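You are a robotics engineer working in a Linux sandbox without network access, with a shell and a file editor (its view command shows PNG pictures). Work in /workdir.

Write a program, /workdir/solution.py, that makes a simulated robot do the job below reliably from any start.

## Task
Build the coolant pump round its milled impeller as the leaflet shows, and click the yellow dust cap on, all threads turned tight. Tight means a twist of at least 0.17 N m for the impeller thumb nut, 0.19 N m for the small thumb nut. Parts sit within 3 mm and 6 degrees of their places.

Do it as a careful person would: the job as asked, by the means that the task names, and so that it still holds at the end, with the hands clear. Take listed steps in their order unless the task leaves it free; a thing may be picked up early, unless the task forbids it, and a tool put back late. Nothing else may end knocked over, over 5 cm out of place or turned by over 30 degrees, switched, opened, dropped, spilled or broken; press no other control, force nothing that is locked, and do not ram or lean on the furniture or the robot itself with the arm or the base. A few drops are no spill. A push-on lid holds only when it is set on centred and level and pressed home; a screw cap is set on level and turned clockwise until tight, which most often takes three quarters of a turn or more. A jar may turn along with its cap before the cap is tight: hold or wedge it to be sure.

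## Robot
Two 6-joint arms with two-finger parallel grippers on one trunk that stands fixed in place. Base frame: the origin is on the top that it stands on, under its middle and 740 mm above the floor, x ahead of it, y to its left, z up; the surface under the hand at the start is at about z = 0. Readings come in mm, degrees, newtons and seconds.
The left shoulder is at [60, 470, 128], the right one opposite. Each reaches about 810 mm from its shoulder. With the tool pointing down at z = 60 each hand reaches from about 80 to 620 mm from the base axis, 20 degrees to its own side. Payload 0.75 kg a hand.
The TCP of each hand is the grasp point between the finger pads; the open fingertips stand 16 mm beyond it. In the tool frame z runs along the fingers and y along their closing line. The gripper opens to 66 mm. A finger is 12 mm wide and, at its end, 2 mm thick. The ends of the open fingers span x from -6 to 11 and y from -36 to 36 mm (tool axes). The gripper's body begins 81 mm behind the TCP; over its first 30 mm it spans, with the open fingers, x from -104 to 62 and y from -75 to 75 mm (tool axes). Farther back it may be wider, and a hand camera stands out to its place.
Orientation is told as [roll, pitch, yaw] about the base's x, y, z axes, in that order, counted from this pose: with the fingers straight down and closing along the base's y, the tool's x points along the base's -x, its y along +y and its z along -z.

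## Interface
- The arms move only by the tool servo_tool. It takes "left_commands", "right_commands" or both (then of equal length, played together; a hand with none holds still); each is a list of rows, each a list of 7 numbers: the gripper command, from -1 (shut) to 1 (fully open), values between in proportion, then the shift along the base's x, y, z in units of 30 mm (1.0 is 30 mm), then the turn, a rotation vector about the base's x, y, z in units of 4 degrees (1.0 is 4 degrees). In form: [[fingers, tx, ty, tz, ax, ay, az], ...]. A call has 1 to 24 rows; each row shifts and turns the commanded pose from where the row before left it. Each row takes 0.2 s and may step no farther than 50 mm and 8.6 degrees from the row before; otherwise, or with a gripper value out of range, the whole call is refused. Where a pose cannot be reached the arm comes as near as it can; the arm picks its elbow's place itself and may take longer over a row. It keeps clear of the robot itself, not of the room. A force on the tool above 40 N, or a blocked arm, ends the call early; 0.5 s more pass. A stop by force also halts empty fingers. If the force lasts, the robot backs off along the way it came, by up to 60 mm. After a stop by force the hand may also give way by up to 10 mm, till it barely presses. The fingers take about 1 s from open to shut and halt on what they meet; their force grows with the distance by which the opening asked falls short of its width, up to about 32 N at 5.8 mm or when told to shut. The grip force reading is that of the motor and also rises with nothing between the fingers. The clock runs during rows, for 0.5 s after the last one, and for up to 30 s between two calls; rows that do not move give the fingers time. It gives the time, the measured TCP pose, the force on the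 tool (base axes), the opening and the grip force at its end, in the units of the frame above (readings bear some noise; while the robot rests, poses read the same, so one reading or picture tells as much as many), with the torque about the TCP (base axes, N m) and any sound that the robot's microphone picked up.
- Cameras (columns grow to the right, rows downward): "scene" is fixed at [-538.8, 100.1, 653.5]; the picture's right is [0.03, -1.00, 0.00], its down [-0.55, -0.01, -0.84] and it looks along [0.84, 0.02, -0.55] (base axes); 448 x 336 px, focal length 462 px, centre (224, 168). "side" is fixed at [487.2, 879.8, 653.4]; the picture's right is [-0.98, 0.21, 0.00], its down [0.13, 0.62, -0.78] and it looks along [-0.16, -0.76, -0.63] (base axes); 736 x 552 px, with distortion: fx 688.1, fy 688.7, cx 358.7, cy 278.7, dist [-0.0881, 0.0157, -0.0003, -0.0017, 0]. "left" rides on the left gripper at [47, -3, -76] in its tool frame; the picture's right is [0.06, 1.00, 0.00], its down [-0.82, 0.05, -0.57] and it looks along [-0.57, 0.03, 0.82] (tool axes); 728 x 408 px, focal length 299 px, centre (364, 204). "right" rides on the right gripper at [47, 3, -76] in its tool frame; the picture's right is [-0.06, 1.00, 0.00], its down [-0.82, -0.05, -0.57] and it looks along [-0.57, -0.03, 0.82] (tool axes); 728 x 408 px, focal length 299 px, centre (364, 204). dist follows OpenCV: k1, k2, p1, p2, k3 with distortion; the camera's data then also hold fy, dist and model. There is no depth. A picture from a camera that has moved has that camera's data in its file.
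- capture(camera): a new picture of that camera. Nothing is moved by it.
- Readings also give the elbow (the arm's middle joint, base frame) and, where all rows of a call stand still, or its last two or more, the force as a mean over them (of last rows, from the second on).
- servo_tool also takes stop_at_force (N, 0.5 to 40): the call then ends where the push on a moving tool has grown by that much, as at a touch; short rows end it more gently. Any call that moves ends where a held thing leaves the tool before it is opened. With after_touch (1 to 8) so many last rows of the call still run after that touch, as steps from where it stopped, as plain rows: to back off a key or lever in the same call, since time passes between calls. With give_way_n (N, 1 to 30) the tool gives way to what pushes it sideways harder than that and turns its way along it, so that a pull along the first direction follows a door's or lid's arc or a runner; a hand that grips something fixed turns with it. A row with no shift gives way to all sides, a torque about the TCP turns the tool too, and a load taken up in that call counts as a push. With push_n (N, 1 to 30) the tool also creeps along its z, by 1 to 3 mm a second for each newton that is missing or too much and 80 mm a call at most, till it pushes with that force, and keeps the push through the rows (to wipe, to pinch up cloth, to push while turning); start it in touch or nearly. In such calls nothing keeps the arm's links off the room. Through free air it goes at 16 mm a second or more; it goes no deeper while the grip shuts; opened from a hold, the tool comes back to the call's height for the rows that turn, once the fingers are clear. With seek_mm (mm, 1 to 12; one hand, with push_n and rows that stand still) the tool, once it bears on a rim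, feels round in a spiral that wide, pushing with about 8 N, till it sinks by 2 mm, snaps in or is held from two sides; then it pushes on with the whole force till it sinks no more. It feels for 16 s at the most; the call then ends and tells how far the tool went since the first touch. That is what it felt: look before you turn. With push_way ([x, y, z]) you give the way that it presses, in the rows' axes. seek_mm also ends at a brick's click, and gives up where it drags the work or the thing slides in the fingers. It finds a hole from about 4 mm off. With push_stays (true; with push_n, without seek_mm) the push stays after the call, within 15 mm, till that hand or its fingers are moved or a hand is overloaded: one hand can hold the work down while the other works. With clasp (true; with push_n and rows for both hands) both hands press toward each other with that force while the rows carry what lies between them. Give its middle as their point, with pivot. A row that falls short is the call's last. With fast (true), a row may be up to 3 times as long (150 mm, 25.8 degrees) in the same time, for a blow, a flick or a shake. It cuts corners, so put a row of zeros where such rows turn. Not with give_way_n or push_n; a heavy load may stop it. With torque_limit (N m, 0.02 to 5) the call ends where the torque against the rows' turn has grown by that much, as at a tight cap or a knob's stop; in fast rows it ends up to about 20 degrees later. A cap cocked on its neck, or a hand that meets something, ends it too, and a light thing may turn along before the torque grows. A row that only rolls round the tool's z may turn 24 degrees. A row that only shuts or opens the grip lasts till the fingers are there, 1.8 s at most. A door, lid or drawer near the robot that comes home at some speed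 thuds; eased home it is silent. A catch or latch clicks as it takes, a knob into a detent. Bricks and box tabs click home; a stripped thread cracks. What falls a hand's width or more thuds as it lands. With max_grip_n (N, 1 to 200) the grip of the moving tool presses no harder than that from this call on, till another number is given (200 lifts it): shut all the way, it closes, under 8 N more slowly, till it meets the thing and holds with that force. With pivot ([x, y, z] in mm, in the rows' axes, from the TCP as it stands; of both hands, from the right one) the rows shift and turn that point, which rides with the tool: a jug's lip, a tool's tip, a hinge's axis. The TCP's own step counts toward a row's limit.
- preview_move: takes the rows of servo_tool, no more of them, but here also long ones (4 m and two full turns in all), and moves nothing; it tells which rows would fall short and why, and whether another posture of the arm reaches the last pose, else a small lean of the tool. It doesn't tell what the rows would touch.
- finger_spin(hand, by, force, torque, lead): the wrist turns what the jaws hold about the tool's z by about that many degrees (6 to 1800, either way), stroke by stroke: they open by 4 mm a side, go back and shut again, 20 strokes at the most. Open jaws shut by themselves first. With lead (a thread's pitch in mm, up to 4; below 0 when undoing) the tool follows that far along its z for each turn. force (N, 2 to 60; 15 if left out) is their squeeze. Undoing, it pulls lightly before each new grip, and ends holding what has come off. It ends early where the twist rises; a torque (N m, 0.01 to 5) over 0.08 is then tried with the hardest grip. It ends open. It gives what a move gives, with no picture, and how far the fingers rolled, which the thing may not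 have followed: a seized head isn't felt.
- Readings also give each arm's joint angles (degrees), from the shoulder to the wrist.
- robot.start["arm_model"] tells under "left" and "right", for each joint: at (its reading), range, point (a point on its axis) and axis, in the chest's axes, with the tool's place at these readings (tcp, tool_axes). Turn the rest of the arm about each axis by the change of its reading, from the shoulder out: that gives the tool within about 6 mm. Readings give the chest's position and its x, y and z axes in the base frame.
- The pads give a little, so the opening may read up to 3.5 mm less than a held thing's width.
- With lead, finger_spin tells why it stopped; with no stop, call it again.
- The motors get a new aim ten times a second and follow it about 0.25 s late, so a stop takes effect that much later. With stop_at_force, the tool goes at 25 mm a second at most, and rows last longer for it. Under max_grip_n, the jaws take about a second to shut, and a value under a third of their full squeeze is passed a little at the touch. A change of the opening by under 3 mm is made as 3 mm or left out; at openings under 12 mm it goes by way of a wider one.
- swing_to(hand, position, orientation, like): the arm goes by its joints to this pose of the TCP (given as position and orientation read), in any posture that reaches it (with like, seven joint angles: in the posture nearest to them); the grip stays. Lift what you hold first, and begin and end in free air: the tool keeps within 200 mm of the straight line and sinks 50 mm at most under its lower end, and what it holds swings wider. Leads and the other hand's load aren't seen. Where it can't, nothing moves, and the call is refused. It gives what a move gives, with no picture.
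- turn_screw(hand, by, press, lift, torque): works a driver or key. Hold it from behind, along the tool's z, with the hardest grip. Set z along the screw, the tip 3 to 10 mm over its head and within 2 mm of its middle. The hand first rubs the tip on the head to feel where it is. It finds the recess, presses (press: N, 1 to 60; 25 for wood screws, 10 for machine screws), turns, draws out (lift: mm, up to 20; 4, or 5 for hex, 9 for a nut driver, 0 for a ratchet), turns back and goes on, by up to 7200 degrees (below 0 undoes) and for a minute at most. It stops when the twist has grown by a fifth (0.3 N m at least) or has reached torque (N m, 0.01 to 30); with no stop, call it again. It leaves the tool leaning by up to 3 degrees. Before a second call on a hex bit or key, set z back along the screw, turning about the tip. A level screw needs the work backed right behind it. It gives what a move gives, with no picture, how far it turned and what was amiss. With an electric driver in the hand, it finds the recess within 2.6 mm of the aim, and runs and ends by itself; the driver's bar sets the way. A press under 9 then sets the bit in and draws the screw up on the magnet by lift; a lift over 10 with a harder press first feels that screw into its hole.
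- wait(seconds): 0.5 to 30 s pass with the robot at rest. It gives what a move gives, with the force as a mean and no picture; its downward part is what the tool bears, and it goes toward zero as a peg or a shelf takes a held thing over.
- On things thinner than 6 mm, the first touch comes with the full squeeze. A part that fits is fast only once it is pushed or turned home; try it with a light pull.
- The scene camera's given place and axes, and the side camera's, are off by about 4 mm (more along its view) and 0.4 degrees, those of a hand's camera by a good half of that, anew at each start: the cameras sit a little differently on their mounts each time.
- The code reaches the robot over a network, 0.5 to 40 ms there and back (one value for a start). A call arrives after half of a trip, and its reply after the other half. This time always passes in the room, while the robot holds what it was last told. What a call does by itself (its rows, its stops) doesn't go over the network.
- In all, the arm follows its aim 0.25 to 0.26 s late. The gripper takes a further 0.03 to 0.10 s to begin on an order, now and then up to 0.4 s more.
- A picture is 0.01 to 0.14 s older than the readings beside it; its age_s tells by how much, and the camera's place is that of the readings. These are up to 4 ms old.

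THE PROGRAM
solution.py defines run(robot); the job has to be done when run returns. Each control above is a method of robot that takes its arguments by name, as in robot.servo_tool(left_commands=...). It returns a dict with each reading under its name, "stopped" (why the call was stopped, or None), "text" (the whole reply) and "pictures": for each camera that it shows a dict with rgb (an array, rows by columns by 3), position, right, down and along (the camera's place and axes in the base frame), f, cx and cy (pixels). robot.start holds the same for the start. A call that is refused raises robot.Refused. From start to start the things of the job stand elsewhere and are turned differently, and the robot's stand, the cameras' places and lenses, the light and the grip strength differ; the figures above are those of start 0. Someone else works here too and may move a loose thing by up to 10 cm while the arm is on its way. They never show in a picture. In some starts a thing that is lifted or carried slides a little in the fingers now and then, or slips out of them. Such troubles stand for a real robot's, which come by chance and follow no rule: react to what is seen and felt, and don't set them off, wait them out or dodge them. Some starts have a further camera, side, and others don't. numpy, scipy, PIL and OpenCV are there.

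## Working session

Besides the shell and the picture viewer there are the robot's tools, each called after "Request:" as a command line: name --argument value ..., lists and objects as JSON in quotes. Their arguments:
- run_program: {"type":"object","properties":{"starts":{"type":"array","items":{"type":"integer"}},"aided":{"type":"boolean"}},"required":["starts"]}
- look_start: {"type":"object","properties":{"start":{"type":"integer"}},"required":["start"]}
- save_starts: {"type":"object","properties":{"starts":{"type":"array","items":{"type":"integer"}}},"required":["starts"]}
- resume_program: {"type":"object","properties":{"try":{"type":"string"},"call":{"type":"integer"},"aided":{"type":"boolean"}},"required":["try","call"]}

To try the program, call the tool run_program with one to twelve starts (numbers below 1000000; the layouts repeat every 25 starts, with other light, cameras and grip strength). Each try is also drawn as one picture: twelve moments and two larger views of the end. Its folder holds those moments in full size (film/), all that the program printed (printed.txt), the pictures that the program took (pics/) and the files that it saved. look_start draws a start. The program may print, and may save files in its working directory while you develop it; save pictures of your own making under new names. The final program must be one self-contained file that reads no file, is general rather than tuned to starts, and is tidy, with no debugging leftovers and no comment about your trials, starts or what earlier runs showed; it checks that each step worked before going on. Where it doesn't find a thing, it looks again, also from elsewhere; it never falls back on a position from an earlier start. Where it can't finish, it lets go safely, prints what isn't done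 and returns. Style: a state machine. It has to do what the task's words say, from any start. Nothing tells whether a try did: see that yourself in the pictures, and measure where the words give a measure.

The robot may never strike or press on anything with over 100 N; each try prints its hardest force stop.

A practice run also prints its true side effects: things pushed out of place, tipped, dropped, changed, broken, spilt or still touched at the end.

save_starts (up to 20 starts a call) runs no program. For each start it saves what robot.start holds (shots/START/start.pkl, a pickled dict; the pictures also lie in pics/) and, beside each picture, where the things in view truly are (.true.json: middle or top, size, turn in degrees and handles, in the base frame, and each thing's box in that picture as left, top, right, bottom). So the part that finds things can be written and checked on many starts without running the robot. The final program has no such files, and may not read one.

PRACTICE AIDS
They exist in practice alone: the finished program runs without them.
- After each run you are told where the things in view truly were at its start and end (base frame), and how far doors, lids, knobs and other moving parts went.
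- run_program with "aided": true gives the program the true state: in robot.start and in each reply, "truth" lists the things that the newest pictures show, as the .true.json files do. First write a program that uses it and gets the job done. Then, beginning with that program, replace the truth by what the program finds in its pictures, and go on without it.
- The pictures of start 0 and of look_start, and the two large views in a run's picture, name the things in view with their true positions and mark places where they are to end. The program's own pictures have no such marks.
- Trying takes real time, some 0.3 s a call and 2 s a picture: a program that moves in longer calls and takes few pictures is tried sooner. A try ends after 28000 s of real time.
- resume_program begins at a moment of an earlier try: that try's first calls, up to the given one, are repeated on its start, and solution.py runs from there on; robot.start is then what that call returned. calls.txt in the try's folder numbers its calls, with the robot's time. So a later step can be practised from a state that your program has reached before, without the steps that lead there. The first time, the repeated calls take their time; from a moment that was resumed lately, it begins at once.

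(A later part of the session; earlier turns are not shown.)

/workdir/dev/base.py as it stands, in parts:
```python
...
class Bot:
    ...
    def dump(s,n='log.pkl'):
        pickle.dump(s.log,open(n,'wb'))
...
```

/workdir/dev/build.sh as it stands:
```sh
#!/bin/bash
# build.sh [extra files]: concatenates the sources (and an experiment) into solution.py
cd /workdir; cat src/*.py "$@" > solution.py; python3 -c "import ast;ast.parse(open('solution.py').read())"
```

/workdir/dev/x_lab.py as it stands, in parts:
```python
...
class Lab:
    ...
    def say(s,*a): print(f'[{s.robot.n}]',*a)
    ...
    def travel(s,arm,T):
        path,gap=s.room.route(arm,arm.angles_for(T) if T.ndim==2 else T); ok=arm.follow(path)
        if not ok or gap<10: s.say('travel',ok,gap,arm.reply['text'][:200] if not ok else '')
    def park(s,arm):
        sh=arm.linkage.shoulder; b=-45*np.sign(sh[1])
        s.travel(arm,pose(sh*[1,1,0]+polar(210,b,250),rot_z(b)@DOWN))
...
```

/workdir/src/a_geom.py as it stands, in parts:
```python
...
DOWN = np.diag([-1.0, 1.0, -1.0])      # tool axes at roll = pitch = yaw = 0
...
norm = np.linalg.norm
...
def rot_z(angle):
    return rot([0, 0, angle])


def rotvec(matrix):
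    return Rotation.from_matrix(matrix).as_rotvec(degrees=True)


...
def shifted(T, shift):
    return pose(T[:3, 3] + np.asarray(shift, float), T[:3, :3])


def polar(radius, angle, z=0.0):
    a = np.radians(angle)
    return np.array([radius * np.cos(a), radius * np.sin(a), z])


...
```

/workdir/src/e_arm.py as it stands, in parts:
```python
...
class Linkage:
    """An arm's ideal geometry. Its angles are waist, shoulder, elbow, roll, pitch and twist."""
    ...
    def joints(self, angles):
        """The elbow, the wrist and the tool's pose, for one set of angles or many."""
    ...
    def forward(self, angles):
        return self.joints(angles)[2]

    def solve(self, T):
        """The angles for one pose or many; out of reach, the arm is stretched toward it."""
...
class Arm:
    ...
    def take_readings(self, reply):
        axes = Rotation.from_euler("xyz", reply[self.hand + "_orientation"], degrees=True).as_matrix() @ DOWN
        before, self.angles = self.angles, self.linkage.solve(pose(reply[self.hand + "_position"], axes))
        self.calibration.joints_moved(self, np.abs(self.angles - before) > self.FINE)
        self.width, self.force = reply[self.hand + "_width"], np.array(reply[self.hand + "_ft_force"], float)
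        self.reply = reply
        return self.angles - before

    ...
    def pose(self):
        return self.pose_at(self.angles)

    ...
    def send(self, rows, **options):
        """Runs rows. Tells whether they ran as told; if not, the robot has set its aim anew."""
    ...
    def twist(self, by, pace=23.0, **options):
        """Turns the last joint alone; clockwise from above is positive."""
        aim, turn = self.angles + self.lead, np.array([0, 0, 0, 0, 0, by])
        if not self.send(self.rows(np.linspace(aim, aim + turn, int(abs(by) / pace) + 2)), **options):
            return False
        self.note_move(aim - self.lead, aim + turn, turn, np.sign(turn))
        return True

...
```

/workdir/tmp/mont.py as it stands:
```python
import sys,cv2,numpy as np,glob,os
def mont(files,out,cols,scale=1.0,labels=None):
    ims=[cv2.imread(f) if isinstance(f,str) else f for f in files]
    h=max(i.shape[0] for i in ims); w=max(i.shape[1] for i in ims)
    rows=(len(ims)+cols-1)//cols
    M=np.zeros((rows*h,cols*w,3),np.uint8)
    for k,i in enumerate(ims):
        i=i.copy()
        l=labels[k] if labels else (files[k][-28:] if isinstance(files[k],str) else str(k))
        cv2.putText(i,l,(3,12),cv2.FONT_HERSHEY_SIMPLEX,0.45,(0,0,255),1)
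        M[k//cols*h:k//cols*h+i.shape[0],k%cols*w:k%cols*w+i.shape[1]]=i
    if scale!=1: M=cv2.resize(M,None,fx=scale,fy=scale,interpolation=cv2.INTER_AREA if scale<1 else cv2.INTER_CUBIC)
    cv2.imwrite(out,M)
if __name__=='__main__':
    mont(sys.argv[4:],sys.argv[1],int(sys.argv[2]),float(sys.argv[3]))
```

```bash
cd /workdir; cat > dev/x_id.py <<'EOF'
def run(robot):
    L=Lab(robot); R=L.robot; left,right=L.arms['left'],L.arms['right']; rec=[]; rng=np.random.default_rng(1)
    def note(arm,tag): r=arm.reply; rec.append(dict(tag=tag,hand=arm.hand,aim=arm.angles+arm.lead,q=arm.angles.copy(),F=arm.force.copy(),T=r[arm.hand+'_wrist_torque'],stopped=r['stopped'],t=r['time'],slack=arm.slack.copy()))
    def sync(arm,C): arm.lead=arm.linkage.solve(C)-arm.angles
    def tw(arm,tag):
        for to in (-150,-60,30,120,30,-60,-150,-60): arm.twist(to-arm.angles[5]); note(arm,tag)
    def swing(arm,C):
        r=R.swing_to(hand=arm.hand,position=C[:3,3].tolist(),orientation=Rotation.from_matrix(C[:3,:3]@DOWN).as_euler('xyz',degrees=True).tolist()); arm.take_readings(r); sync(arm,C); note(arm,'swing'); L.say('swing',C[:3,3],r[arm.hand+'_position'],r[arm.hand+'_orientation'],r['time'],r['text'].split('chest axes')[-1][50:])
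    try:
        note(left,'start'); note(right,'start')
        r=R.preview_move(right_commands=[[1,0,0,-1,0,0,0]]); print(r.keys(),r['text'])
        sh=right.linkage.shoulder; A=right.linkage.forward(right.angles)
        for turn in (0,45,90,135):
            B=pose(sh*[1,1,0]+polar(138,90,20),rot_z(90+turn)@DOWN); U=shifted(B,[0,0,120])
            rows=[[.5,*((Y[:3,3]-X[:3,3])/30).tolist(),*(rotvec(Y[:3,:3]@X[:3,:3].T)/4).tolist()] for X,Y in((A,U),(U,B))]
            print(turn,R.preview_move(right_commands=rows)['text'])
        tw(left,'A')
        T=right.linkage.forward(right.angles); sync(right,pose(T[:3,3]+[0,0,6],DOWN)); tw(right,'B')
        swing(left,pose([300,300,250],rot_z(-35)@DOWN)); tw(left,'S')
        left.twist(100,torque_limit=.02); note(left,'stop'); L.say(left.reply['stopped']); tw(left,'R')
        L.park(right)
        for arm in (left,):
            sh=arm.linkage.shoulder*[1,1,0]
            for k,(r,z) in enumerate([(160,60),(160,250),(250,160),(330,60),(330,280),(420,160),(480,60),(500,220),(560,70),(540,150),(400,330)]):
                C=pose(sh+polar(r,10,z+40),rot_z(10+rng.uniform(-100,100))@DOWN)
                L.travel(arm,C); note(arm,'travel')
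                if k==0: swing(arm,C)
                for dz in (-25,-5,-5,-5,25,5,5,5):
                    aim=arm.linkage.solve(shifted(arm.linkage.forward(arm.angles+arm.lead),[0,0,dz]))
                    ok=arm.send([[1,0,0,dz/30/max(abs(dz)//8,1),0,0,0]]*max(abs(dz)//8,1))
                    if ok: arm.lead=aim-arm.angles
                    else: L.say(arm.reply['text'].split('chest axes')[-1][50:])
                    note(arm,f'z{dz}')
                arm.slack=np.array([0,-1,-1,0,1,0.])
    finally: pickle.dump(rec,open('log.pkl','wb'))
EOF
dev/build.sh dev/h_exp.py dev/x_lab.py dev/x_id.py; python3 - <<'EOF'
import pickle,numpy as np
T=pickle.load(open('/workdir/tmp/truth.pkl','rb'))
for n in range(25):
    print(n,[(t['name'][:7],t['centre'][:2]) for t in T[n] if t['centre'][1]>400 or t['name']=='leaflet'])
EOF
```

```text
0 [('milled ', [306.0, 442.0]), ('leaflet', [548.0, -122.0])]
1 [('bronze ', [364.0, 406.0]), ('impelle', [355.0, 502.0]), ('leaflet', [497.0, -170.0])]
2 [('leaflet', [583.0, -119.0])]
3 [('leaflet', [556.0, -76.0])]
4 [('leaflet', [572.0, -205.0])]
5 [('leaflet', [587.0, -129.0])]
6 [('leaflet', [535.0, -145.0])]
7 [('leaflet', [565.0, -203.0])]
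8 [('bronze ', [508.0, 402.0]), ('leaflet', [589.0, -112.0])]
9 [('shaft s', [502.0, 465.0]), ('bronze ', [264.0, 401.0]), ('milled ', [365.0, 480.0]), ('leaflet', [471.0, -145.0])]
10 [('leaflet', [599.0, -182.0])]
11 [('bronze ', [315.0, 475.0]), ('leaflet', [625.0, -87.0])]
12 [('leaflet', [547.0, -202.0])]
13 [('leaflet', [551.0, -170.0])]
14 [('leaflet', [573.0, -198.0])]
15 [('leaflet', [665.0, 138.0])]
16 [('impelle', [514.0, 439.0]), ('leaflet', [691.0, 93.0])]
17 [('leaflet', [479.0, -179.0])]
18 [('pump ca', [401.0, 501.0]), ('leaflet', [475.0, -148.0])]
19 [('leaflet', [570.0, -103.0])]
20 [('leaflet', [434.0, -174.0])]
21 [('leaflet', [559.0, -198.0])]
22 [('leaflet', [563.0, -190.0])]
23 [('shaft s', [446.0, 422.0]), ('bronze ', [320.0, 403.0]), ('leaflet', [690.0, 71.0])]
24 [('leaflet', [678.0, -47.0])]
```

Request:
run_program --starts '[14,4]' --aided true

```text
start 14: the program ran to its end; ended at 171 s after 143 calls; force stops 0; side effects: none; picture: runs/014_start14/film.png
truly, at the start (base frame, mm): shaft seal middle [84.0, 21.0, 5.0], turned 111.0 degrees; bronze spacer middle [107.0, 183.0, 5.0], turned 159.0 degrees; milled impeller middle [330.0, 192.0, 16.0], turned 78.0 degrees; dowel pin middle [7.0, -196.0, 24.0], turned -100.0 degrees; dowel pin middle [-2.0, -245.0, 24.0], turned -100.0 degrees; pump casing middle [436.0, 81.0, 20.0], turned -7.0 degrees; inlet cover middle [181.0, -279.0, 19.0], turned 166.0 degrees; impeller thumb nut middle [332.0, -151.0, 11.0], turned -36.0 degrees; dust cap middle [59.0, -332.0, 7.0], turned 148.0 degrees; small thumb nut middle [236.0, 247.0, 8.0], turned 94.0 degrees; small thumb nut middle [-89.0, -153.0, 8.0], turned -49.0 degrees; small thumb nut middle [-106.0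, -360.0, 8.0], turned 151.0 degrees; pump pedestal middle [205.0, -21.0, 51.0], turned -135.0 degrees; leaflet middle [573.0, -198.0, 133.0], turned -135.0 degrees; dowel holder middle [2.0, -220.0, 10.0], turned -100.0 degrees
truly, at the end (base frame, mm): shaft seal middle [84.0, 21.0, 5.0], turned 111.0 degrees; bronze spacer middle [107.0, 183.0, 5.0], turned 159.0 degrees; milled impeller middle [330.0, 192.0, 16.0], turned 78.0 degrees; dowel pin middle [7.0, -196.0, 24.0], turned -100.0 degrees; dowel pin middle [-2.0, -245.0, 24.0], turned -100.0 degrees; pump casing middle [436.0, 81.0, 20.0], turned -7.0 degrees; inlet cover middle [181.0, -279.0, 19.0], turned 166.0 degrees; impeller thumb nut middle [332.0, -151.0, 11.0], turned -36.0 degrees; dust cap middle [59.0, -332.0, 7.0], turned 148.0 degrees; small thumb nut middle [236.0, 247.0, 8.0], turned 94.0 degrees; small thumb nut middle [-89.0, -153.0, 8.0], turned -49.0 degrees; small thumb nut middle [-106.0, -360.0, 8.0], turned 151.0 degrees; dowel holder middle [2.0, -220.0, 10.0], turned -100.0 degrees; pump pedestal middle [205.0, -21.0, 51.0], turned -135.0 degrees; leaflet middle [573.0, -198.0, 133.0], turned -135.0 degrees
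mount True
mount True
dict_keys(['stopped', 'text', 'every row is in reach', 'truth', 'pictures']) every row is in reach
0 right hand would fall short: row 2 (row 2: the arm would meet the robot's body; short by 11.0 mm and 0.0 degrees; another posture of the arm reaches the last pose)
45 right hand would fall short: row 2 (row 2: the arm would meet the robot's body; short by 80.0 mm and 0.0 degrees; no clear posture reaches the last pose from here)
90 right hand would fall short: row 2 (row 2: the arm would meet the robot's body; short by 81.0 mm and 0.0 degrees; no clear posture reaches the last pose from here)
135 right hand would fall short: row 1, 2 (row 1: joint 6 at its end (1 is at the shoulder); short by 74.0 mm and 32.0 degrees; no clear posture reaches the last pose from here; it does with the tool turned by [-30.0, 0.0, 0.0] degrees about the base axes)
[22] swing [300. 300. 250.] [300.1, 301.5, 250.7] [0.1, 0.0, -34.4] 24.9 0]]
[31] None
[42] swing [217.57 497.58 100.  ] [217.3, 497.7, 98.5] [0.4, 0.9, 11.7] 56.2 0]]
[135] travel False 100.0 time: 163.9
left_position: [455.7, 538.8, 369.3]
left_orientation: [-1.0, -0.5, 57.2]
left_ft_force: [19.8, 3.7, 14.1]
left_wrist_torque: [0.09, -0.21, 0.0]
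left_width: 66.1
left_grasp_force: 0.1
left

start 4: the program ran to its end; ended at 169 s after 143 calls; force stops 0; side effects: none; picture: runs/014_start4/film.png
truly, at the start (base frame, mm): shaft seal middle [69.0, 53.0, 5.0], turned -55.0 degrees; bronze spacer middle [287.0, 258.0, 5.0], turned -63.0 degrees; milled impeller middle [587.0, 138.0, 16.0], turned 118.0 degrees; dowel pin middle [62.0, -79.0, 24.0], turned -140.0 degrees; dowel pin middle [24.0, -111.0, 24.0], turned -140.0 degrees; pump casing middle [447.0, 217.0, 20.0], turned -64.0 degrees; inlet cover middle [210.0, -137.0, 19.0], turned 117.0 degrees; impeller thumb nut middle [177.0, 265.0, 11.0], turned 73.0 degrees; dust cap middle [75.0, -182.0, 7.0], turned -60.0 degrees; small thumb nut middle [252.0, 189.0, 8.0], turned -114.0 degrees; small thumb nut middle [273.0, -273.0, 8.0], turned 121.0 degrees; small thumb nut middle [122.0, 2.0, 8.0], turned 66.0 degrees; pump pedestal middle [276.0, 49.0, 51.0], turned -135.0 degrees; leaflet middle [572.0, -205.0, 133.0], turned -136.0 degrees; dowel holder middle [43.0, -95.0, 10.0], turned -140.0 degrees
truly, at the end (base frame, mm): shaft seal middle [69.0, 53.0, 5.0], turned -55.0 degrees; bronze spacer middle [287.0, 258.0, 5.0], turned -63.0 degrees; milled impeller middle [587.0, 138.0, 16.0], turned 118.0 degrees; dowel pin middle [62.0, -79.0, 24.0], turned -140.0 degrees; dowel pin middle [24.0, -111.0, 24.0], turned -140.0 degrees; pump casing middle [447.0, 217.0, 20.0], turned -64.0 degrees; inlet cover middle [210.0, -137.0, 19.0], turned 117.0 degrees; impeller thumb nut middle [177.0, 265.0, 11.0], turned 73.0 degrees; dust cap middle [75.0, -182.0, 7.0], turned -60.0 degrees; small thumb nut middle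 [252.0, 189.0, 8.0], turned -114.0 degrees; small thumb nut middle [273.0, -273.0, 8.0], turned 121.0 degrees; small thumb nut middle [122.0, 2.0, 8.0], turned 66.0 degrees; dowel holder middle [43.0, -95.0, 10.0], turned -140.0 degrees; leaflet middle [572.0, -205.0, 133.0], turned -136.0 degrees
mount True
mount True
dict_keys(['stopped', 'text', 'every row is in reach', 'truth', 'pictures']) every row is in reach
0 right hand would fall short: row 2 (row 2: the arm would meet the robot's body; short by 6.0 mm and 0.0 degrees; another posture of the arm reaches the last pose)
45 right hand would fall short: row 2 (row 2: the arm would meet the robot's body; short by 75.0 mm and 0.0 degrees; no clear posture reaches the last pose from here)
90 right hand would fall short: row 2 (row 2: the arm would meet the robot's body; short by 76.0 mm and 0.0 degrees; no clear posture reaches the last pose from here)
135 right hand would fall short: row 1, 2 (row 1: joint 6 at its end (1 is at the shoulder); short by 89.0 mm and 31.0 degrees; no clear posture reaches the last pose from here; it does with the tool turned by [-30.0, 0.0, 0.0] degrees about the base axes)
[22] swing [300. 300. 250.] [301.6, 297.2, 242.9] [0.1, 1.4, -34.9] 24.4 0]]
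[31] None
[42] swing [217.67 497.78 100.  ] [217.3, 498.2, 98.6] [0.1, 0.0, 12.1] 55.3 0]]
[135] travel False 100.0 time: 162.5
left_position: [462.1, 539.9, 361.6]
left_orientation: [-0.1, 0.0, 54.9]
left_ft_force: [21.6, 3.7, 15.5]
left_wrist_torque: [0.1, -0.21, 0.02]
left_width: 66.1
left_grasp_force: 0.1
left_
```

```bash
cd /workdir; cat > tmp/k3.py <<'EOF'
import sys; sys.path.insert(0,'/workdir/dev')
from lib import *
st=pickle.load(open('/workdir/shots/0/start.pkl','rb'))
lk=Linkage(st['arm_model']['left'],np.array(st['chest position']))
for run in sys.argv[1:]:
    rec=pickle.load(open(f'/workdir/runs/{run}/log.pkl','rb')); print(run)
    for r in rec:
        R=rot_z(r['q'][0]); T=lk.forward(r['q'])
        if r['tag'][0]=='z' and r['tag'] not in('z-5','z5'): continue
        print('%-6s'%r['tag'],r['hand'][0],np.round(r['q'],1),'rz',np.round([norm((T[:3,3]-lk.shoulder)[:2]),T[2,3]],1),'lead',r['aim']-r['q'],'F',np.round(r['F']@R,1),np.round(np.array(r['T'])@R,2))
EOF
python3 tmp/k3.py 014_start14 | cut -c1-200 | head -100
```

```text
014_start14
start  l [  0.1 -20.   94.    0.1 106.4   0.2] rz [240.1 313.5] lead [0. 0. 0. 0. 0. 0.] F [0.2 0.6 0. ] [0.03 0.03 0.  ]
start  r [ 49.   -1.1  73.9   0.  107.4  48.9] rz [339.5 317.9] lead [0. 0. 0. 0. 0. 0.] F [-0.4  0.   0.6] [ 0.    0.07 -0.01]
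A      l [  -0.4  -19.6   93.8    0.6  107.3 -149.6] rz [238.5 312.8] lead [ 0.51 -0.39  0.17 -0.47 -0.92 -0.35] F [ -7.5  -1.6 -10.2] [ 0.06 -0.3   0.05]
A      l [ -0.2 -19.6  93.8   0.7 106.9 -61. ] rz [240.2 312.6] lead [ 0.32 -0.44  0.18 -0.55 -0.48  0.68] F [2.2 0.1 0.6] [-0.    0.3   0.03]
A      l [  0.1 -19.6  93.9   0.1 106.6  30.1] rz [241.2 312.3] lead [-0.04 -0.45  0.14  0.05 -0.18  0.62] F [ 3.9 -0.2  3.5] [0.04 0.18 0.02]
A      l [  0.6 -19.6  93.8  -0.5 107.1 120.3] rz [239.5 312.7] lead [-0.52 -0.44  0.2   0.62 -0.69  0.33] F [-2.7  0.5 -5.7] [-0.08 -0.18 -0.03]
A      l [  0.2 -19.5  93.7  -0.2 106.7  31. ] rz [241.1 312.9] lead [-0.14 -0.47  0.27  0.27 -0.31 -0.67] F [3.9 0.7 4. ] [ 0.02  0.27 -0.02]
A      l [ -0.5 -19.6  93.7   0.7 106.6 -60.6] rz [241.4 312.9] lead [ 0.63 -0.44  0.25 -0.59 -0.18 -0.04] F [-1.   0.3  0. ] [-0.09 -0.07 -0.08]
A      l [  -0.4  -19.5   93.7    0.6  107.5 -149.5] rz [238.6 313.2] lead [ 0.46 -0.48  0.33 -0.52 -1.07 -0.55] F [-7.1 -0.2 -8.6] [ 0.07 -0.31  0.03]
A      l [ -0.4 -19.6  93.7   0.8 106.8 -61.7] rz [240.9 312.9] lead [ 0.48 -0.47  0.27 -0.67 -0.36  1.11] F [3.1 0.  2. ] [-0.01  0.18  0.  ]
B      r [  49.2   -0.7   73.2   -0.4  108.8 -149. ] rz [337.2 319.5] lead [-0.16 -0.15 -0.71  0.41 -0.42 -0.94] F [-12.6  -0.8 -11.2] [ 0.08 -0.38  0.03]
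B      r [ 48.8  -0.7  73.2   0.5 108.6 -61.9] rz [338.  319.5] lead [ 0.19 -0.18 -0.68 -0.5  -0.25  0.97] F [-0.2  1.4  2.7] [-0.08  0.35 -0.05]
B      r [ 48.8  -0.7  73.5   0.4 107.8  30.2] rz [340.1 318. ] lead [ 0.24 -0.15 -1.   -0.37  0.55  0.77] F [ 8.3 -1.5  8.4] [0.09 0.33 0.03]
B      r [ 49.2  -0.7  73.5  -0.6 107.6 120.3] rz [340.9 317.8] lead [-0.21 -0.19 -1.    0.58  0.75  0.51] F [ 8.2 -0.3  6.8] [0.07 0.02 0.03]
B      r [ 49.   -0.7  73.5   0.3 107.6  31.1] rz [341.1 317.8] lead [ 0.04 -0.22 -0.97 -0.27  0.75 -0.56] F [ 3.9 -0.1  4.4] [0.05 0.19 0.03]
B      r [ 48.8  -0.7  73.4   0.5 108.6 -60.1] rz [337.9 318.5] lead [ 0.25 -0.18 -0.88 -0.5  -0.17 -0.49] F [-8.   1.  -7.6] [-0.09 -0.37  0.  ]
B      r [  49.1   -0.5   72.9   -0.2  109.  -149.8] rz [338.2 319.5] lead [-0.12 -0.44 -0.37  0.24 -0.59 -0.66] F [-2.6 -1.2 -0.3] [0.08 0.36 0.01]
B      r [ 48.8  -0.5  73.    0.5 108.6 -61.5] rz [339.  319.3] lead [ 0.24 -0.38 -0.48 -0.51 -0.24  0.8 ] F [ 2.  -0.8  5.3] [ 0.    0.33 -0.02]
swing  l [-35.1 -12.4  99.3   0.1  93.2  -0.7] rz [293.2 250.7] lead [-0.18  0.14 -0.   -0.1  -0.14  0.41] F [1.  0.7 6.2] [0.09 0.34 0.03]
S      l [ -35.3  -12.1   99.5    0.1   92.9 -149.1] rz [293.8 248. ] lead [-0.   -0.15 -0.24 -0.07  0.08 -0.51] F [4.4 1.2 5.4] [-0.1   0.32  0.  ]
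S      l [-35.3 -12.1  99.5   0.1  92.9 -61.1] rz [293.9 247.8] lead [-0.02 -0.17 -0.26 -0.06  0.11  0.54] F [-2.3 -0.9  0.8] [0.08 0.07 0.01]
S      l [-35.2 -12.1  99.6  -0.1  92.8  30.3] rz [293.9 247.6] lead [-0.09 -0.15 -0.31  0.07  0.19  0.23] F [-1.2 -0.5 -1.1] [ 0.1  -0.17  0.03]
S      l [-35.2 -12.1  99.6  -0.   92.9 119.7] rz [293.7 247.5] lead [-0.08 -0.17 -0.31  0.03  0.12  0.53] F [-2.2 -0.3  1.2] [0.11 0.1  0.03]
S      l [-35.2 -12.   99.5   0.   92.9  31.4] rz [294.1 247. ] lead [-0.04 -0.29 -0.29 -0.04  0.13 -0.83] F [-0.3 -0.7 -0.7] [ 0.1  -0.15 -0.01]
S      l [-35.2 -12.   99.6  -0.1  92.9 -59.9] rz [293.9 246.9] lead [-0.08 -0.29 -0.31  0.06  0.1  -0.93] F [-0.9  0.2  0.6] [ 0.1  -0.11 -0.03]
S      l [ -35.3  -12.    99.6   -0.    93.  -150.2] rz [293.8 246.8] lead [ 0.01 -0.32 -0.3   0.01  0.04 -0.73] F [-1.2 -0.7  0. ] [ 0.08 -0.1   0.01]
S      l [-35.2 -12.   99.6  -0.1  92.9 -61.5] rz [293.8 246.7] lead [-0.05 -0.27 -0.37  0.07  0.14  0.79] F [-2.1 -0.7  0.7] [ 0.05 -0.24  0.01]
stop   l [-35.2 -12.   99.6  -0.1  92.9  38.6] rz [293.9 246.7] lead [-0.07 -0.27 -0.37  0.13  0.15  0.68] F [-1.7 -0.4 -1.3] [ 0.03 -0.2  -0.02]
R      l [ -35.2  -11.9   99.6    0.1   93.  -148.6] rz [293.7 246.5] lead [-0.04 -0.35 -0.33 -0.06  0.01 -0.68] F [-1.8 -1.   0. ] [ 0.04 -0.09  0.02]
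R      l [-35.1 -12.   99.6  -0.1  93.  -61.2] rz [293.2 246.4] lead [-0.14 -0.3  -0.39  0.06 -0.02  0.56] F [-6.4  0.2 -5.5] [ 0.02 -0.33 -0.03]
R      l [-35.2 -12.   99.6  -0.   93.1  29.9] rz [293.3 246.5] lead [-0.11 -0.32 -0.36  0.05 -0.04  0.63] F [-4.3  0.6 -1.7] [-0.05 -0.18  0.01]
R      l [-35.3 -11.9  99.6   0.1  92.9 119.9] rz [293.8 246.4] lead [ 0.04 -0.34 -0.36 -0.13  0.08  0.74] F [-0.2 -1.   0.7] [-0.02 -0.09  0.  ]
R      l [-35.3 -11.9  99.5   0.1  93.   31. ] rz [294.  246.6] lead [-0.   -0.38 -0.28 -0.14  0.04 -0.29] F [-3.7  0.6 -1.4] [ 0.05 -0.1   0.  ]
R      l [-35.3 -11.9  99.6   0.1  93.  -59.6] rz [293.9 246.5] lead [ 0.02 -0.37 -0.31 -0.13  0.06 -0.7 ] F [0.1 1.9 1.4] [-0.05 -0.03  0.03]
R      l [ -35.3  -11.9   99.6    0.    93.  -150.1] rz [293.8 246.4] lead [ 0.05 -0.37 -0.32 -0.04  0.03 -0.57] F [-3.   0.7  0.8] [-0.1   0.05 -0.02]
R      l [-35.3 -11.9  99.5   0.2  93.1 -61.2] rz [293.7 246.5] lead [ 0.05 -0.39 -0.29 -0.16 -0.03  0.65] F [-3.9 -0.6 -3.2] [ 0.06 -0.33 -0.02]
travel l [  9.1 -33.3 145.5   0.6  68.7  -2.4] rz [159.6  98.4] lead [ 0.39 -0.96  0.32 -0.17 -0.22  0.64] F [ 7.4 -0.9  3.4] [0.12 0.32 0.  ]
swing  l [  9.6 -33.3 145.5   0.4  68.7  -2.2] rz [159.7  98.5] lead [ 0.4  -0.86  0.19 -0.39 -0.24 -0.12] F [ 4.5 -2.1  3.2] [ 0.07  0.34 -0.06]
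z-5    l [  9.9 -30.8 149.7   0.3  61.1  -2.4] rz [160.   71.6] lead [ 0.08  0.19  0.23 -0.34 -0.44  0.08] F [-0.1 -0.8  7.6] [ 0.06  0.34 -0.05]
z-5    l [ 10.  -30.1 150.5   0.3  59.6  -2.4] rz [159.7  66. ] lead [ 0.03  0.19  0.11 -0.35 -0.3   0.04] F [ 0.8 -0.3  6.5] [ 0.09  0.28 -0.05]
z-5    l [ 10.  -29.2 151.1   0.4  58.2  -2.4] rz [160.2  61.1] lead [ 0.02  0.08  0.19 -0.35 -0.29  0.05] F [ 1.3 -1.5  6.7] [0.03 0.31 0.  ]
z5     l [ 10.1 -32.1 147.8   0.3  65.8  -2.2] rz [156.  84.] lead [-0.1  -1.02 -0.68 -0.27  0.19 -0.15] F [ 1.1 -1.4 -9.4] [ 0.07 -0.33  0.02]
z5     l [ 10.  -32.7 147.2   0.3  67.   -2.2] rz [155.8  88.6] lead [-0.04 -0.96 -0.79 -0.27  0.24 -0.2 ] F [ 0.9  0.5 -9.8] [ 0.09 -0.34 -0.03]
z5     l [ 10.  -33.1 146.6   0.3  68.1  -2.2] rz [155.3  92.6] lead [ 0.04 -1.   -0.97 -0.26  0.36 -0.13] F [ 0.8 -0.8 -8.5] [ 0.09 -0.36 -0.04]
travel l [  9.6 -36.1 109.5  -0.3 106.5 -90.4] rz [159.3 291.8] lead [ 0.42 -0.85 -0.69 -0.06  0.14  0.01] F [-0.3  0.  -8.5] [ 0.04 -0.32 -0.01]
z-5    l [  9.9 -37.8 115.4  -0.3 101.8 -90.4] rz [158.3 266.6] lead [ 0.14 -0.68  0.16 -0.06 -0.4   0.04] F [ 6.5 -1.   8.1] [ 0.07  0.33 -0.01]
z-5    l [  9.8 -37.9 116.3  -0.3 100.8 -90.4] rz [159.1 262.2] lead [ 0.16 -0.79  0.34 -0.06 -0.36  0.05] F [ 5.5 -1.   7.2] [0.11 0.33 0.02]
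z-5    l [ 10.1 -38.2 117.6  -0.3  99.9 -90.2] rz [158.7 256.1] lead [-0.06 -0.75  0.11 -0.06 -0.26 -0.16] F [6.5 0.7 7.6] [ 0.03  0.32 -0.02]
z5     l [ 10.3 -37.9 112.1  -0.3 104.6 -90. ] rz [155.6 283.6] lead [-0.26  0.38 -0.98 -0.05  0.29 -0.36] F [-5.8  0.9 -9.4] [ 0.08 -0.35  0.  ]
z5     l [ 10.2 -37.5 110.9  -0.3 105.4 -90.1] rz [156.2 288.5] lead [-0.18  0.23 -0.92 -0.06  0.28 -0.29] F [-5.1 -0.9 -9.4] [ 0.05 -0.34  0.06]
z5     l [ 10.2 -37.4 109.9  -0.3 106.2 -90.1] rz [155.9 293. ] lead [-0.24  0.38 -1.11 -0.06  0.42 -0.35] F [ -5.7   1.5 -10.6] [ 0.08 -0.37  0.03]
travel l [ 10.  -20.3 116.    0.1  84.3  71.3] rz [250.2 200.3] lead [-0.04  0.23  0.04  0.07 -0.29  0.16] F [ 0.8 -0.5  6.1] [-0.04  0.34  0.  ]
z-5    l [ 10.  -19.2 120.9   0.1  78.3  71.5] rz [251.  170.4] lead [-0.12  0.09  0.18  0.07 -0.29 -0.03] F [ 0.8 -0.8  6.2] [-0.05  0.31  0.02]
z-5    l [ 10.  -19.1 121.8   0.1  77.4  71.5] rz [250.5 165.5] lead [-0.12  0.2   0.1   0.07 -0.32 -0.03] F [ 1.  -0.4  6.7] [0.01 0.34 0.02]
z-5    l [ 10.  -18.7 122.5   0.1  76.3  71.5] rz [251.4 160.2] lead [-0.09  0.02  0.2   0.07 -0.24  0.  ] F [ 1.  -0.3  5.7] [-0.01  0.37  0.  ]
z5     l [ 10.  -18.8 118.6   0.1  81.7  71.4] rz [250.1 180.4] lead [-0.05 -1.04 -0.8   0.04  0.34  0.06] F [-2.  -0.3 -7.8] [-0.04 -0.37  0.03]
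z5     l [ 10.1 -18.8 117.8   0.1  82.6  71.6] rz [250.  184.4] lead [-0.17 -1.16 -0.89  0.1   0.36 -0.06] F [-0.3 -1.6 -8.1] [-0.02 -0.28  0.  ]
z5     l [ 10.  -18.7 116.9   0.1  83.7  71.5] rz [250.6 189.2] lead [-0.12 -1.33 -0.78  0.04  0.3  -0.  ] F [ 1.1 -0.4 -8.9] [-0.04 -0.35  0.03]
travel l [  9.8  -0.2 115.5   0.1  64.2 -89.7] rz [331.6 100.2] lead [ 0.17 -0.15 -0.48 -0.2  -0.06 -0.24] F [-6.2  1.2  1.7] [ 0.01  0.36 -0.01]
z-5    l [  9.8   2.4 118.1   0.1  58.5 -89.9] rz [334.4  73.7] lead [ 0.16  0.03  0.04 -0.21 -0.16 -0.02] F [2.5 1.5 7. ] [-0.    0.33 -0.03]
z-5    l [  9.8   2.9 118.5   0.1  57.5 -90. ] rz [334.6  68.7] lead [ 0.22 -0.01  0.09 -0.21 -0.17  0.05] F [ 2.8 -0.4  5.1] [0.03 0.35 0.01]
z-5    l [  9.8   3.4 118.9   0.1  56.6 -89.9] rz [334.7  63.9] lead [ 0.19 -0.01  0.14 -0.22 -0.22  0.02] F [2.5 0.1 5.4] [ 0.05  0.32 -0.01]
z5     l [  9.9   2.2 117.    0.   61.8 -89.8] rz [329.6  79.4] lead [ 0.14 -1.71 -0.88 -0.1   0.39 -0.11] F [-0.9 -1.2 -8.1] [ 0.01 -0.33  0.  ]
z5     l [  9.9   1.7 116.5   0.   62.8 -89.8] rz [329.2  84.9] lead [ 0.15 -1.57 -0.94 -0.09  0.31 -0.1 ] F [-1.  -0.8 -8.4] [-0.02 -0.35  0.  ]
z5     l [  9.9   1.3 115.7   0.   63.9 -89.8] rz [330.1  90.3] lead [ 0.16 -1.65 -0.74 -0.09  0.2  -0.09] F [-1.1 -0.3 -7.9] [ 0.03 -0.36  0.02]
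travel l [ 10.3  -3.1  75.9  -0.2 107.3  37.6] rz [329.8 319.9] lead [-0.08 -1.64 -0.77  0.14  0.18  0.14] F [-1.3  0.1 -8.1] [ 0.08 -0.3   0.09]
z-5    l [ 10.4  -4.7  82.8  -0.2 101.6  37.6] rz [329.4 294.3] lead [-0.13 -1.75  0.22  0.16 -0.35  0.09] F [13.3  0.4  9. ] [0.09 0.37 0.06]
z-5    l [ 10.4  -4.8  83.9  -0.3 100.8  37.6] rz [329.1 289.4] lead [-0.12 -1.81  0.31  0.18 -0.52  0.1 ] F [13.6 -0.1  8.4] [ 0.1   0.29 -0.02]
z-5    l [10.4 -5.  85.  -0.2 99.7 37.6] rz [329.4 284.9] lead [-0.11 -1.81  0.41  0.16 -0.47  0.1 ] F [12.6  0.7  7.9] [0.08 0.27 0.01]
z5     l [ 10.4  -5.1  78.6  -0.3 105.2  37.6] rz [324.9 317.6] lead [-0.14 -0.27 -0.78  0.18  0.18  0.1 ] F [-11.2  -1.1 -10.7] [ 0.08 -0.31  0.09]
z5     l [ 10.3  -4.7  77.   -0.3 106.3  37.6] rz [325.5 323.1] lead [-0.08 -0.39 -0.55  0.18  0.07  0.16] F [-11.2  -1.  -11.4] [ 0.05 -0.33 -0.01]
z5     l [ 10.4  -4.4  75.6  -0.3 107.4  37.6] rz [325.2 328.5] lead [-0.13 -0.35 -0.52  0.18  0.    0.12] F [-11.3   1.2 -11. ] [ 0.07 -0.32  0.03]
travel l [ 9.7 13.3 80.3  0.2 88.  15.7] rz [420.8 188.1] lead [ 0.11 -0.11 -0.01  0.06 -0.32 -0.38] F [ 3.5 -0.5  5.9] [ 0.03  0.32 -0.02]
z-5    l [ 9.7 14.2 84.8  0.2 82.5 15.5] rz [422.2 158. ] lead [ 0.12 -0.33  0.29  0.09 -0.3  -0.29] F [3.4 0.  5.7] [ 0.01  0.32 -0.02]
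z-5    l [ 9.6 14.4 85.5  0.3 81.6 15.5] rz [422.6 152.9] lead [ 0.16 -0.4   0.37 -0.01 -0.29 -0.24] F [ 4.3 -0.5  5.3] [ 0.02  0.33 -0.02]
z-5    l [ 9.7 14.5 86.3  0.2 80.7 15.5] rz [422.  147.9] lead [ 0.11 -0.3   0.23  0.09 -0.27 -0.3 ] F [ 3.2 -0.1  5.7] [0.03 0.33 0.04]
z5     l [ 9.7 14.5 82.7  0.3 85.7 15.5] rz [420.6 166.7] lead [ 0.11 -1.18 -0.7   0.03  0.2  -0.27] F [-9.9 -0.6 -6.8] [ 0.   -0.35 -0.01]
z5     l [ 9.6 14.5 81.9  0.3 86.5 15.5] rz [420.7 170.7] lead [ 0.15 -1.25 -0.79  0.    0.27 -0.23] F [-9.2  0.7 -7.1] [ 0.03 -0.33  0.03]
z5     l [ 9.7 14.5 81.1  0.3 87.3 15.5] rz [420.9 175. ] lead [ 0.12 -1.28 -0.88  0.    0.39 -0.26] F [-8.  -0.5 -7.1] [ 0.06 -0.38  0.  ]
travel l [ 10.1  27.6  76.8  -0.   76.7 -65.4] rz [478.4  92.2] lead [ 0.17 -0.21 -1.02 -0.06 -0.18 -0.55] F [-15.9  -0.3  -0.8] [-0.01  0.39  0.  ]
z-5    l [ 10.1  29.3  79.    0.   71.7 -65.7] rz [483.5  66.7] lead [ 0.12 -0.26 -0.06 -0.11  0.02 -0.27] F [ 4.7 -0.1  4.9] [ 0.06  0.35 -0.03]
z-5    l [ 10.1  29.6  79.4   0.   71.  -65.7] rz [483.7  62.3] lead [ 0.13 -0.26  0.07 -0.11 -0.11 -0.27] F [3.7 0.2 5.3] [ 0.05  0.34 -0.08]
z-5    l [ 10.1  29.8  80.    0.   70.1 -65.8] rz [483.1  57.1] lead [ 0.1  -0.17 -0.13 -0.11 -0.   -0.19] F [4.8 0.9 5.8] [ 0.06  0.33 -0.06]
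z5     l [ 10.1  29.9  78.   -0.   74.5 -65.7] rz [478.3  66.4] lead [ 0.09 -2.07 -1.08 -0.09  0.43 -0.23] F [-3.9  0.9 -6.8] [ 0.04 -0.34 -0.03]
z5     l [ 10.1  29.9  77.5  -0.1  75.2 -65.7] rz [478.6  69.3] lead [ 0.1  -2.29 -1.13 -0.04  0.57 -0.24] F [-2.4 -0.2 -7.2] [ 0.05 -0.35 -0.06]
z5     l [ 10.2  29.9  76.6  -0.   76.1 -65.7] rz [479.5  73.8] lead [ 0.07 -2.5  -0.86 -0.09  0.42 -0.27] F [-1.3  0.4 -7.8] [ 0.04 -0.31 -0.03]
travel l [ 10.   37.   27.8  -0.1 115.3  17.8] rz [499.3 260.1] lead [-0.05 -0.06 -1.43  0.    0.63  0.3 ] F [-23.5   0.7 -12.3] [ 0.07 -0.37  0.03]
z-5    l [ 10.   34.1  42.1  -0.1 105.6  17.9] rz [502.8 215.3] lead [-0.01 -2.47 -0.1  -0.02  0.03  0.15] F [27.3  0.1 10. ] [0.04 0.34 0.02]
z-5    l [ 10.   33.4  44.   -0.1 104.3  17.9] rz [501.7 211.4] lead [-0.   -2.28 -0.21 -0.02 -0.05  0.15] F [26.5 -0.2 10. ] [0.05 0.32 0.  ]
z-5    l [ 10.   32.9  46.   -0.2 102.9  18. ] rz [501.1 206.1] lead [-0.04 -2.18 -0.45  0.08  0.06  0.14] F [25.7  0.2  9.8] [0.06 0.33 0.03]
z5     l [ 10.   34.3  34.8  -0.1 111.   17.9] rz [498.4 249.7] lead [-0.01  0.13 -1.81  0.    0.82  0.14] F [-25.1   0.5 -14.2] [ 0.03 -0.3   0.04]
z5     l [ 10.   35.1  32.2  -0.1 112.6  17.9] rz [498.3 255.2] lead [-0.    0.42 -2.25  0.04  1.06  0.16] F [-24.6  -0.2 -12.9] [ 0.11 -0.31  0.06]
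z5     l [ 10.   36.   29.7  -0.1 114.2  17.9] rz [498.4 259.1] lead [-0.02  0.88 -3.36  0.04  1.72  0.14] F [-24.3   0.2 -14.4] [ 0.08 -0.33  0.08]
travel l [ 9.9 51.  35.6  0.2 95.9 -9.7] rz [561.4  88.9] lead [ 0.04 -0.63  0.38 -0.01 -0.41 -0.21] F [6.5 0.1 5.3] [ 0.02  0.34 -0.05]
z-5    l [10.  50.8 42.   0.1 89.9 -9.7] rz [560.1  57.2] lead [ 0.01 -0.61  0.01  0.04 -0.35 -0.24] F [ 3.6 -1.2  3.9] [ 0.03  0.35 -0.04]
z-5    l [10.  50.7 42.9  0.2 89.  -9.7] rz [560.3  53.8] lead [ 0.02 -0.42 -0.04  0.01 -0.3  -0.23] F [7.6 0.6 5.1] [0.   0.31 0.  ]
z-5    l [ 9.9 50.8 43.9  0.2 88.  -9.8] rz [560.1  48.1] lead [ 0.03 -0.38 -0.26  0.01 -0.12 -0.22] F [ 7.9 -0.5  5.4] [-0.03  0.36 -0.03]
z5     l [10.  51.  39.6  0.1 92.9 -9.7] rz [558.5  68.1] lead [ 0.01 -0.84 -1.32  0.06  0.5  -0.24] F [-24.2  -0.5  -4.7] [ 0.03 -0.35  0.  ]
z5     l [ 9.9 51.1 38.4  0.1 94.  -9.8] rz [558.7  73.6] lead [ 0.02 -0.84 -1.22  0.07  0.4  -0.13] F [-23.3  -0.7  -5.8] [-0.03 -0.31 -0.03]
```

```bash
cd /workdir; python3 tmp/k3.py 014_start14 | cut -c1-200 | tail -16; cat > tmp/k4.py <<'EOF'
import sys; sys.path.insert(0,'/workdir/dev')
from lib import *
st=pickle.load(open('/workdir/shots/0/start.pkl','rb'))
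lk=Linkage(st['arm_model']['left'],np.array(st['chest position']))
for run in ('014_start14','014_start4'):
    rec=pickle.load(open(f'/workdir/runs/{run}/log.pkl','rb')); print(run)
    rec=[r for r in rec if r['hand']=='left']
    for j in (1,2,4):
        X=[];Y=[]
        for a,b in zip(rec[:-9],rec[1:]):
            if b['tag'] not in('z5','z-5'): continue
            d=b['q'][j]-a['q'][j]
            if abs(d)<.15 or b['q'][2]<35: continue
            el,wr,T=lk.joints(b['q']); u=polar(1,b['q'][0]); re,rw=(el-lk.shoulder)@u/100,(wr-lk.shoulder)@u/100; s=np.sign(d)
            X.append({1:[re,rw,s,s*rw,s*re],2:[rw-re,s,s*(rw-re)],4:[1,s]}[j]); Y.append((b['aim']-b['q'])[j])
        X=np.array(X);Y=np.array(Y); c,*_=np.linalg.lstsq(X,Y,rcond=None); print(j,len(Y),np.round(c,3),(Y-X@c).std().round(3))
        if j==1:
            c,*_=np.linalg.lstsq(X[:,1:4],Y,rcond=None); print('  ',np.round(c,3),(Y-X[:,1:4]@c).std().round(3))
EOF
python3 tmp/k4.py
```

```text
z5     l [ 9.9 51.1 38.4  0.1 94.  -9.8] rz [558.7  73.6] lead [ 0.02 -0.84 -1.22  0.07  0.4  -0.13] F [-23.3  -0.7  -5.8] [-0.03 -0.31 -0.03]
z5     l [10.  51.1 37.9  0.2 94.8 -9.8] rz [557.7  76. ] lead [ 0.01 -0.79 -1.83  0.02  0.65 -0.15] F [-19.9  -0.4  -6.1] [ 0.03 -0.35  0.  ]
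travel l [  9.9  46.6  26.8  -0.  107.9  94.3] rz [541.9 176.8] lead [ 0.04 -2.36 -1.48 -0.09  0.57  0.19] F [-3.1 -0.5 -8.4] [-0.01 -0.35  0.04]
z-5    l [ 9.9 42.7 39.2 -0.  99.  94.4] rz [541.1 150.6] lead [ 0.04 -2.68 -0.11 -0.06 -0.09  0.11] F [30.  -0.2  7.3] [ 0.02  0.35 -0.04]
z-5    l [ 9.9 42.5 40.6 -0.  97.8 94.4] rz [541.2 145.6] lead [ 0.05 -2.8   0.11 -0.06 -0.19  0.12] F [29.5 -0.6  6.4] [-0.02  0.35  0.05]
z-5    l [ 9.9 41.9 42.5 -0.  96.5 94.4] rz [540.1 141.3] lead [ 0.03 -2.52 -0.27 -0.06 -0.09  0.1 ] F [29.8 -0.2  5.2] [0.02 0.34 0.03]
z5     l [  9.9  42.2  33.8  -0.  103.4  94.4] rz [539.  182.8] lead [ 0.02 -0.01 -2.66 -0.05  1.3   0.09] F [-22.4  -0.1  -9.2] [-0.06 -0.33 -0.02]
z5     l [  9.9  42.5  31.3   0.  105.1  94.4] rz [538.6 192.9] lead [ 0.06  0.61 -2.84 -0.11  1.36  0.11] F [-26.3  -0.1 -11.5] [ 0.01 -0.31  0.02]
z5     l [  9.9  44.1  27.3   0.  107.6  94.4] rz [539.4 197.9] lead [ 0.09  0.16 -2.03 -0.12  0.9   0.13] F [-26.   -0.1 -10.6] [ 0.02 -0.35  0.01]
travel l [ 10.   19.5  34.   -0.4 125.3 -47.4] rz [401.7 369.2] lead [0. 0. 0. 0. 0. 0.] F [20.1  0.2 14.1] [ 0.05 -0.22  0.  ]
z-5    l [  9.9  13.7  49.8  -0.4 115.9 -47.7] rz [399.6 339. ] lead [ 0.1   0.05 -0.11  0.02 -0.5   0.41] F [19.5 -0.1 14. ] [-0.08  0.35 -0.08]
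z-5    l [  9.9  13.1  51.5  -0.4 114.8 -47.7] rz [399.1 335.3] lead [ 0.1   0.02  0.21  0.02 -0.79  0.42] F [18.7  0.4 13.7] [-0.1   0.36 -0.05]
z-5    l [  9.9  12.7  53.1  -0.4 113.7 -47.8] rz [399.7 330.6] lead [ 0.1  -0.16  0.53  0.02 -0.93  0.52] F [19.1  0.3 13.4] [-0.09  0.31 -0.06]
z5     l [  9.9  15.4  41.   -0.3 121.7 -47.7] rz [393.5 367.9] lead [ 0.11  1.75 -0.76 -0.05 -0.14  0.37] F [-18.5  -0.9 -17.6] [-0.05 -0.33 -0.08]
z5     l [  9.9  16.8  37.4  -0.3 123.8 -47.7] rz [393.8 373.8] lead [ 0.1   1.45 -0.1  -0.05 -0.5   0.36] F [-18.6  -0.2 -18.3] [-0.07 -0.31 -0.05]
z5     l [  9.9  17.9  34.5  -0.3 125.6 -47.7] rz [393.6 378.3] lead [ 0.11  1.6  -0.47 -0.05 -0.29  0.37] F [-18.9   0.8 -18.5] [-0.05 -0.33 -0.09]
014_start14
1 33 [-0.04 -0.26  0.71  0.    0.15] 0.136
   [-0.27  0.31  0.15] 0.142
2 54 [-0.15 -0.01  0.18] 0.228
4 54 [0.05 0.28] 0.147
014_start4
1 33 [-0.06 -0.24 -0.1   0.3  -0.1 ] 0.117
   [-0.26  0.15  0.21] 0.133
2 54 [-0.16  2.26 -0.61] 0.268
4 54 [0.1  0.27] 0.223
```

```bash
cd /workdir; cat tmp/mont.py; python3 - <<'EOF'
import sys; sys.path.insert(0,'/workdir/dev')
from lib import *
V=pickle.load(open('/workdir/tmp/allviews.pkl','rb')); print(type(V),len(V),type(V[0]),V[0].keys() if isinstance(V[0],dict) else [type(x) for x in V[0]])
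ims=[]
for n in (0,3,5,7,9,12,15,16,18,21,23,24):
    s=pickle.load(open(f'/workdir/shots/{n}/start.pkl','rb')); ims.append(s['pictures']['scene']['rgb'][:,:,::-1])
cv2.imwrite('/workdir/tmp/a.png',np.vstack([np.hstack(ims[i:i+4]) for i in (0,4,8)]))
T=pickle.load(open('/workdir/tmp/truth.pkl','rb'))
for n in range(25): print(n,[(t['name'][:8],t['centre'][:2],t['yaw']) for t in T[n] if t['name'] in('leaflet','pump pedestal')], len(T[n]))
EOF
```

```text
import sys,cv2,numpy as np,glob,os
def mont(files,out,cols,scale=1.0,labels=None):
    ims=[cv2.imread(f) if isinstance(f,str) else f for f in files]
    h=max(i.shape[0] for i in ims); w=max(i.shape[1] for i in ims)
    rows=(len(ims)+cols-1)//cols
    M=np.zeros((rows*h,cols*w,3),np.uint8)
    for k,i in enumerate(ims):
        i=i.copy()
        l=labels[k] if labels else (files[k][-28:] if isinstance(files[k],str) else str(k))
        cv2.putText(i,l,(3,12),cv2.FONT_HERSHEY_SIMPLEX,0.45,(0,0,255),1)
        M[k//cols*h:k//cols*h+i.shape[0],k%cols*w:k%cols*w+i.shape[1]]=i
    if scale!=1: M=cv2.resize(M,None,fx=scale,fy=scale,interpolation=cv2.INTER_AREA if scale<1 else cv2.INTER_CUBIC)
    cv2.imwrite(out,M)
if __name__=='__main__':
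    mont(sys.argv[4:],sys.argv[1],int(sys.argv[2]),float(sys.argv[3]))
<class 'list'> 136 <class 'tuple'> [<class 'str'>, <class 'dict'>, <class 'dict'>, <class 'numpy.ndarray'>, <class 'numpy.ndarray'>, <class 'list'>]
0 [('pump ped', [276.0, 120.0], -135.0), ('leaflet', [548.0, -122.0], -135.0)] 15
1 [('pump ped', [276.0, 120.0], -135.0), ('leaflet', [497.0, -170.0], -137.0)] 14
2 [('pump ped', [276.0, 49.0], -135.0), ('leaflet', [583.0, -119.0], -134.0)] 15
3 [('pump ped', [276.0, 50.0], -135.0), ('leaflet', [556.0, -76.0], -145.0)] 14
4 [('pump ped', [276.0, 49.0], -135.0), ('leaflet', [572.0, -205.0], -136.0)] 15
5 [('leaflet', [587.0, -129.0], -141.0)] 13
6 [('leaflet', [535.0, -145.0], -128.0), ('pump ped', [240.0, 14.0], -135.0)] 14
7 [('pump ped', [276.0, 49.0], -135.0), ('leaflet', [565.0, -203.0], -136.0)] 14
8 [('pump ped', [276.0, 120.0], -135.0), ('leaflet', [589.0, -112.0], -132.0)] 15
9 [('pump ped', [276.0, 120.0], -135.0), ('leaflet', [471.0, -145.0], -136.0)] 14
10 [('pump ped', [276.0, 49.0], -135.0), ('leaflet', [599.0, -182.0], -137.0)] 15
11 [('pump ped', [276.0, 120.0], -135.0), ('leaflet', [625.0, -87.0], -136.0)] 15
12 [('pump ped', [276.0, 50.0], -135.0), ('leaflet', [547.0, -202.0], -138.0)] 15
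13 [('pump ped', [276.0, 49.0], -135.0), ('leaflet', [551.0, -170.0], -143.0)] 15
14 [('pump ped', [205.0, -21.0], -135.0), ('leaflet', [573.0, -198.0], -135.0)] 15
15 [('pump ped', [310.0, 80.0], -90.0), ('leaflet', [665.0, 138.0], -88.0)] 15
16 [('pump ped', [310.0, 80.0], -90.0), ('leaflet', [691.0, 93.0], -90.0)] 15
17 [('leaflet', [479.0, -179.0], -141.0), ('pump ped', [276.0, 120.0], -135.0)] 15
18 [('leaflet', [475.0, -148.0], -139.0), ('pump ped', [276.0, 120.0], -135.0)] 15
19 [('pump ped', [276.0, 49.0], -135.0), ('leaflet', [570.0, -103.0], -138.0)] 15
20 [('leaflet', [434.0, -174.0], -146.0), ('pump ped', [276.0, 120.0], -135.0)] 15
21 [('leaflet', [559.0, -198.0], -138.0)] 14
22 [('pump ped', [276.0, 50.0], -135.0), ('leaflet', [563.0, -190.0], -136.0)] 15
23 [('pump ped', [310.0, 80.0], -90.0), ('leaflet', [690.0, 71.0], -90.0)] 15
24 [('pump ped', [310.0, 80.0], -90.0), ('leaflet', [678.0, -47.0], -88.0)] 15
```

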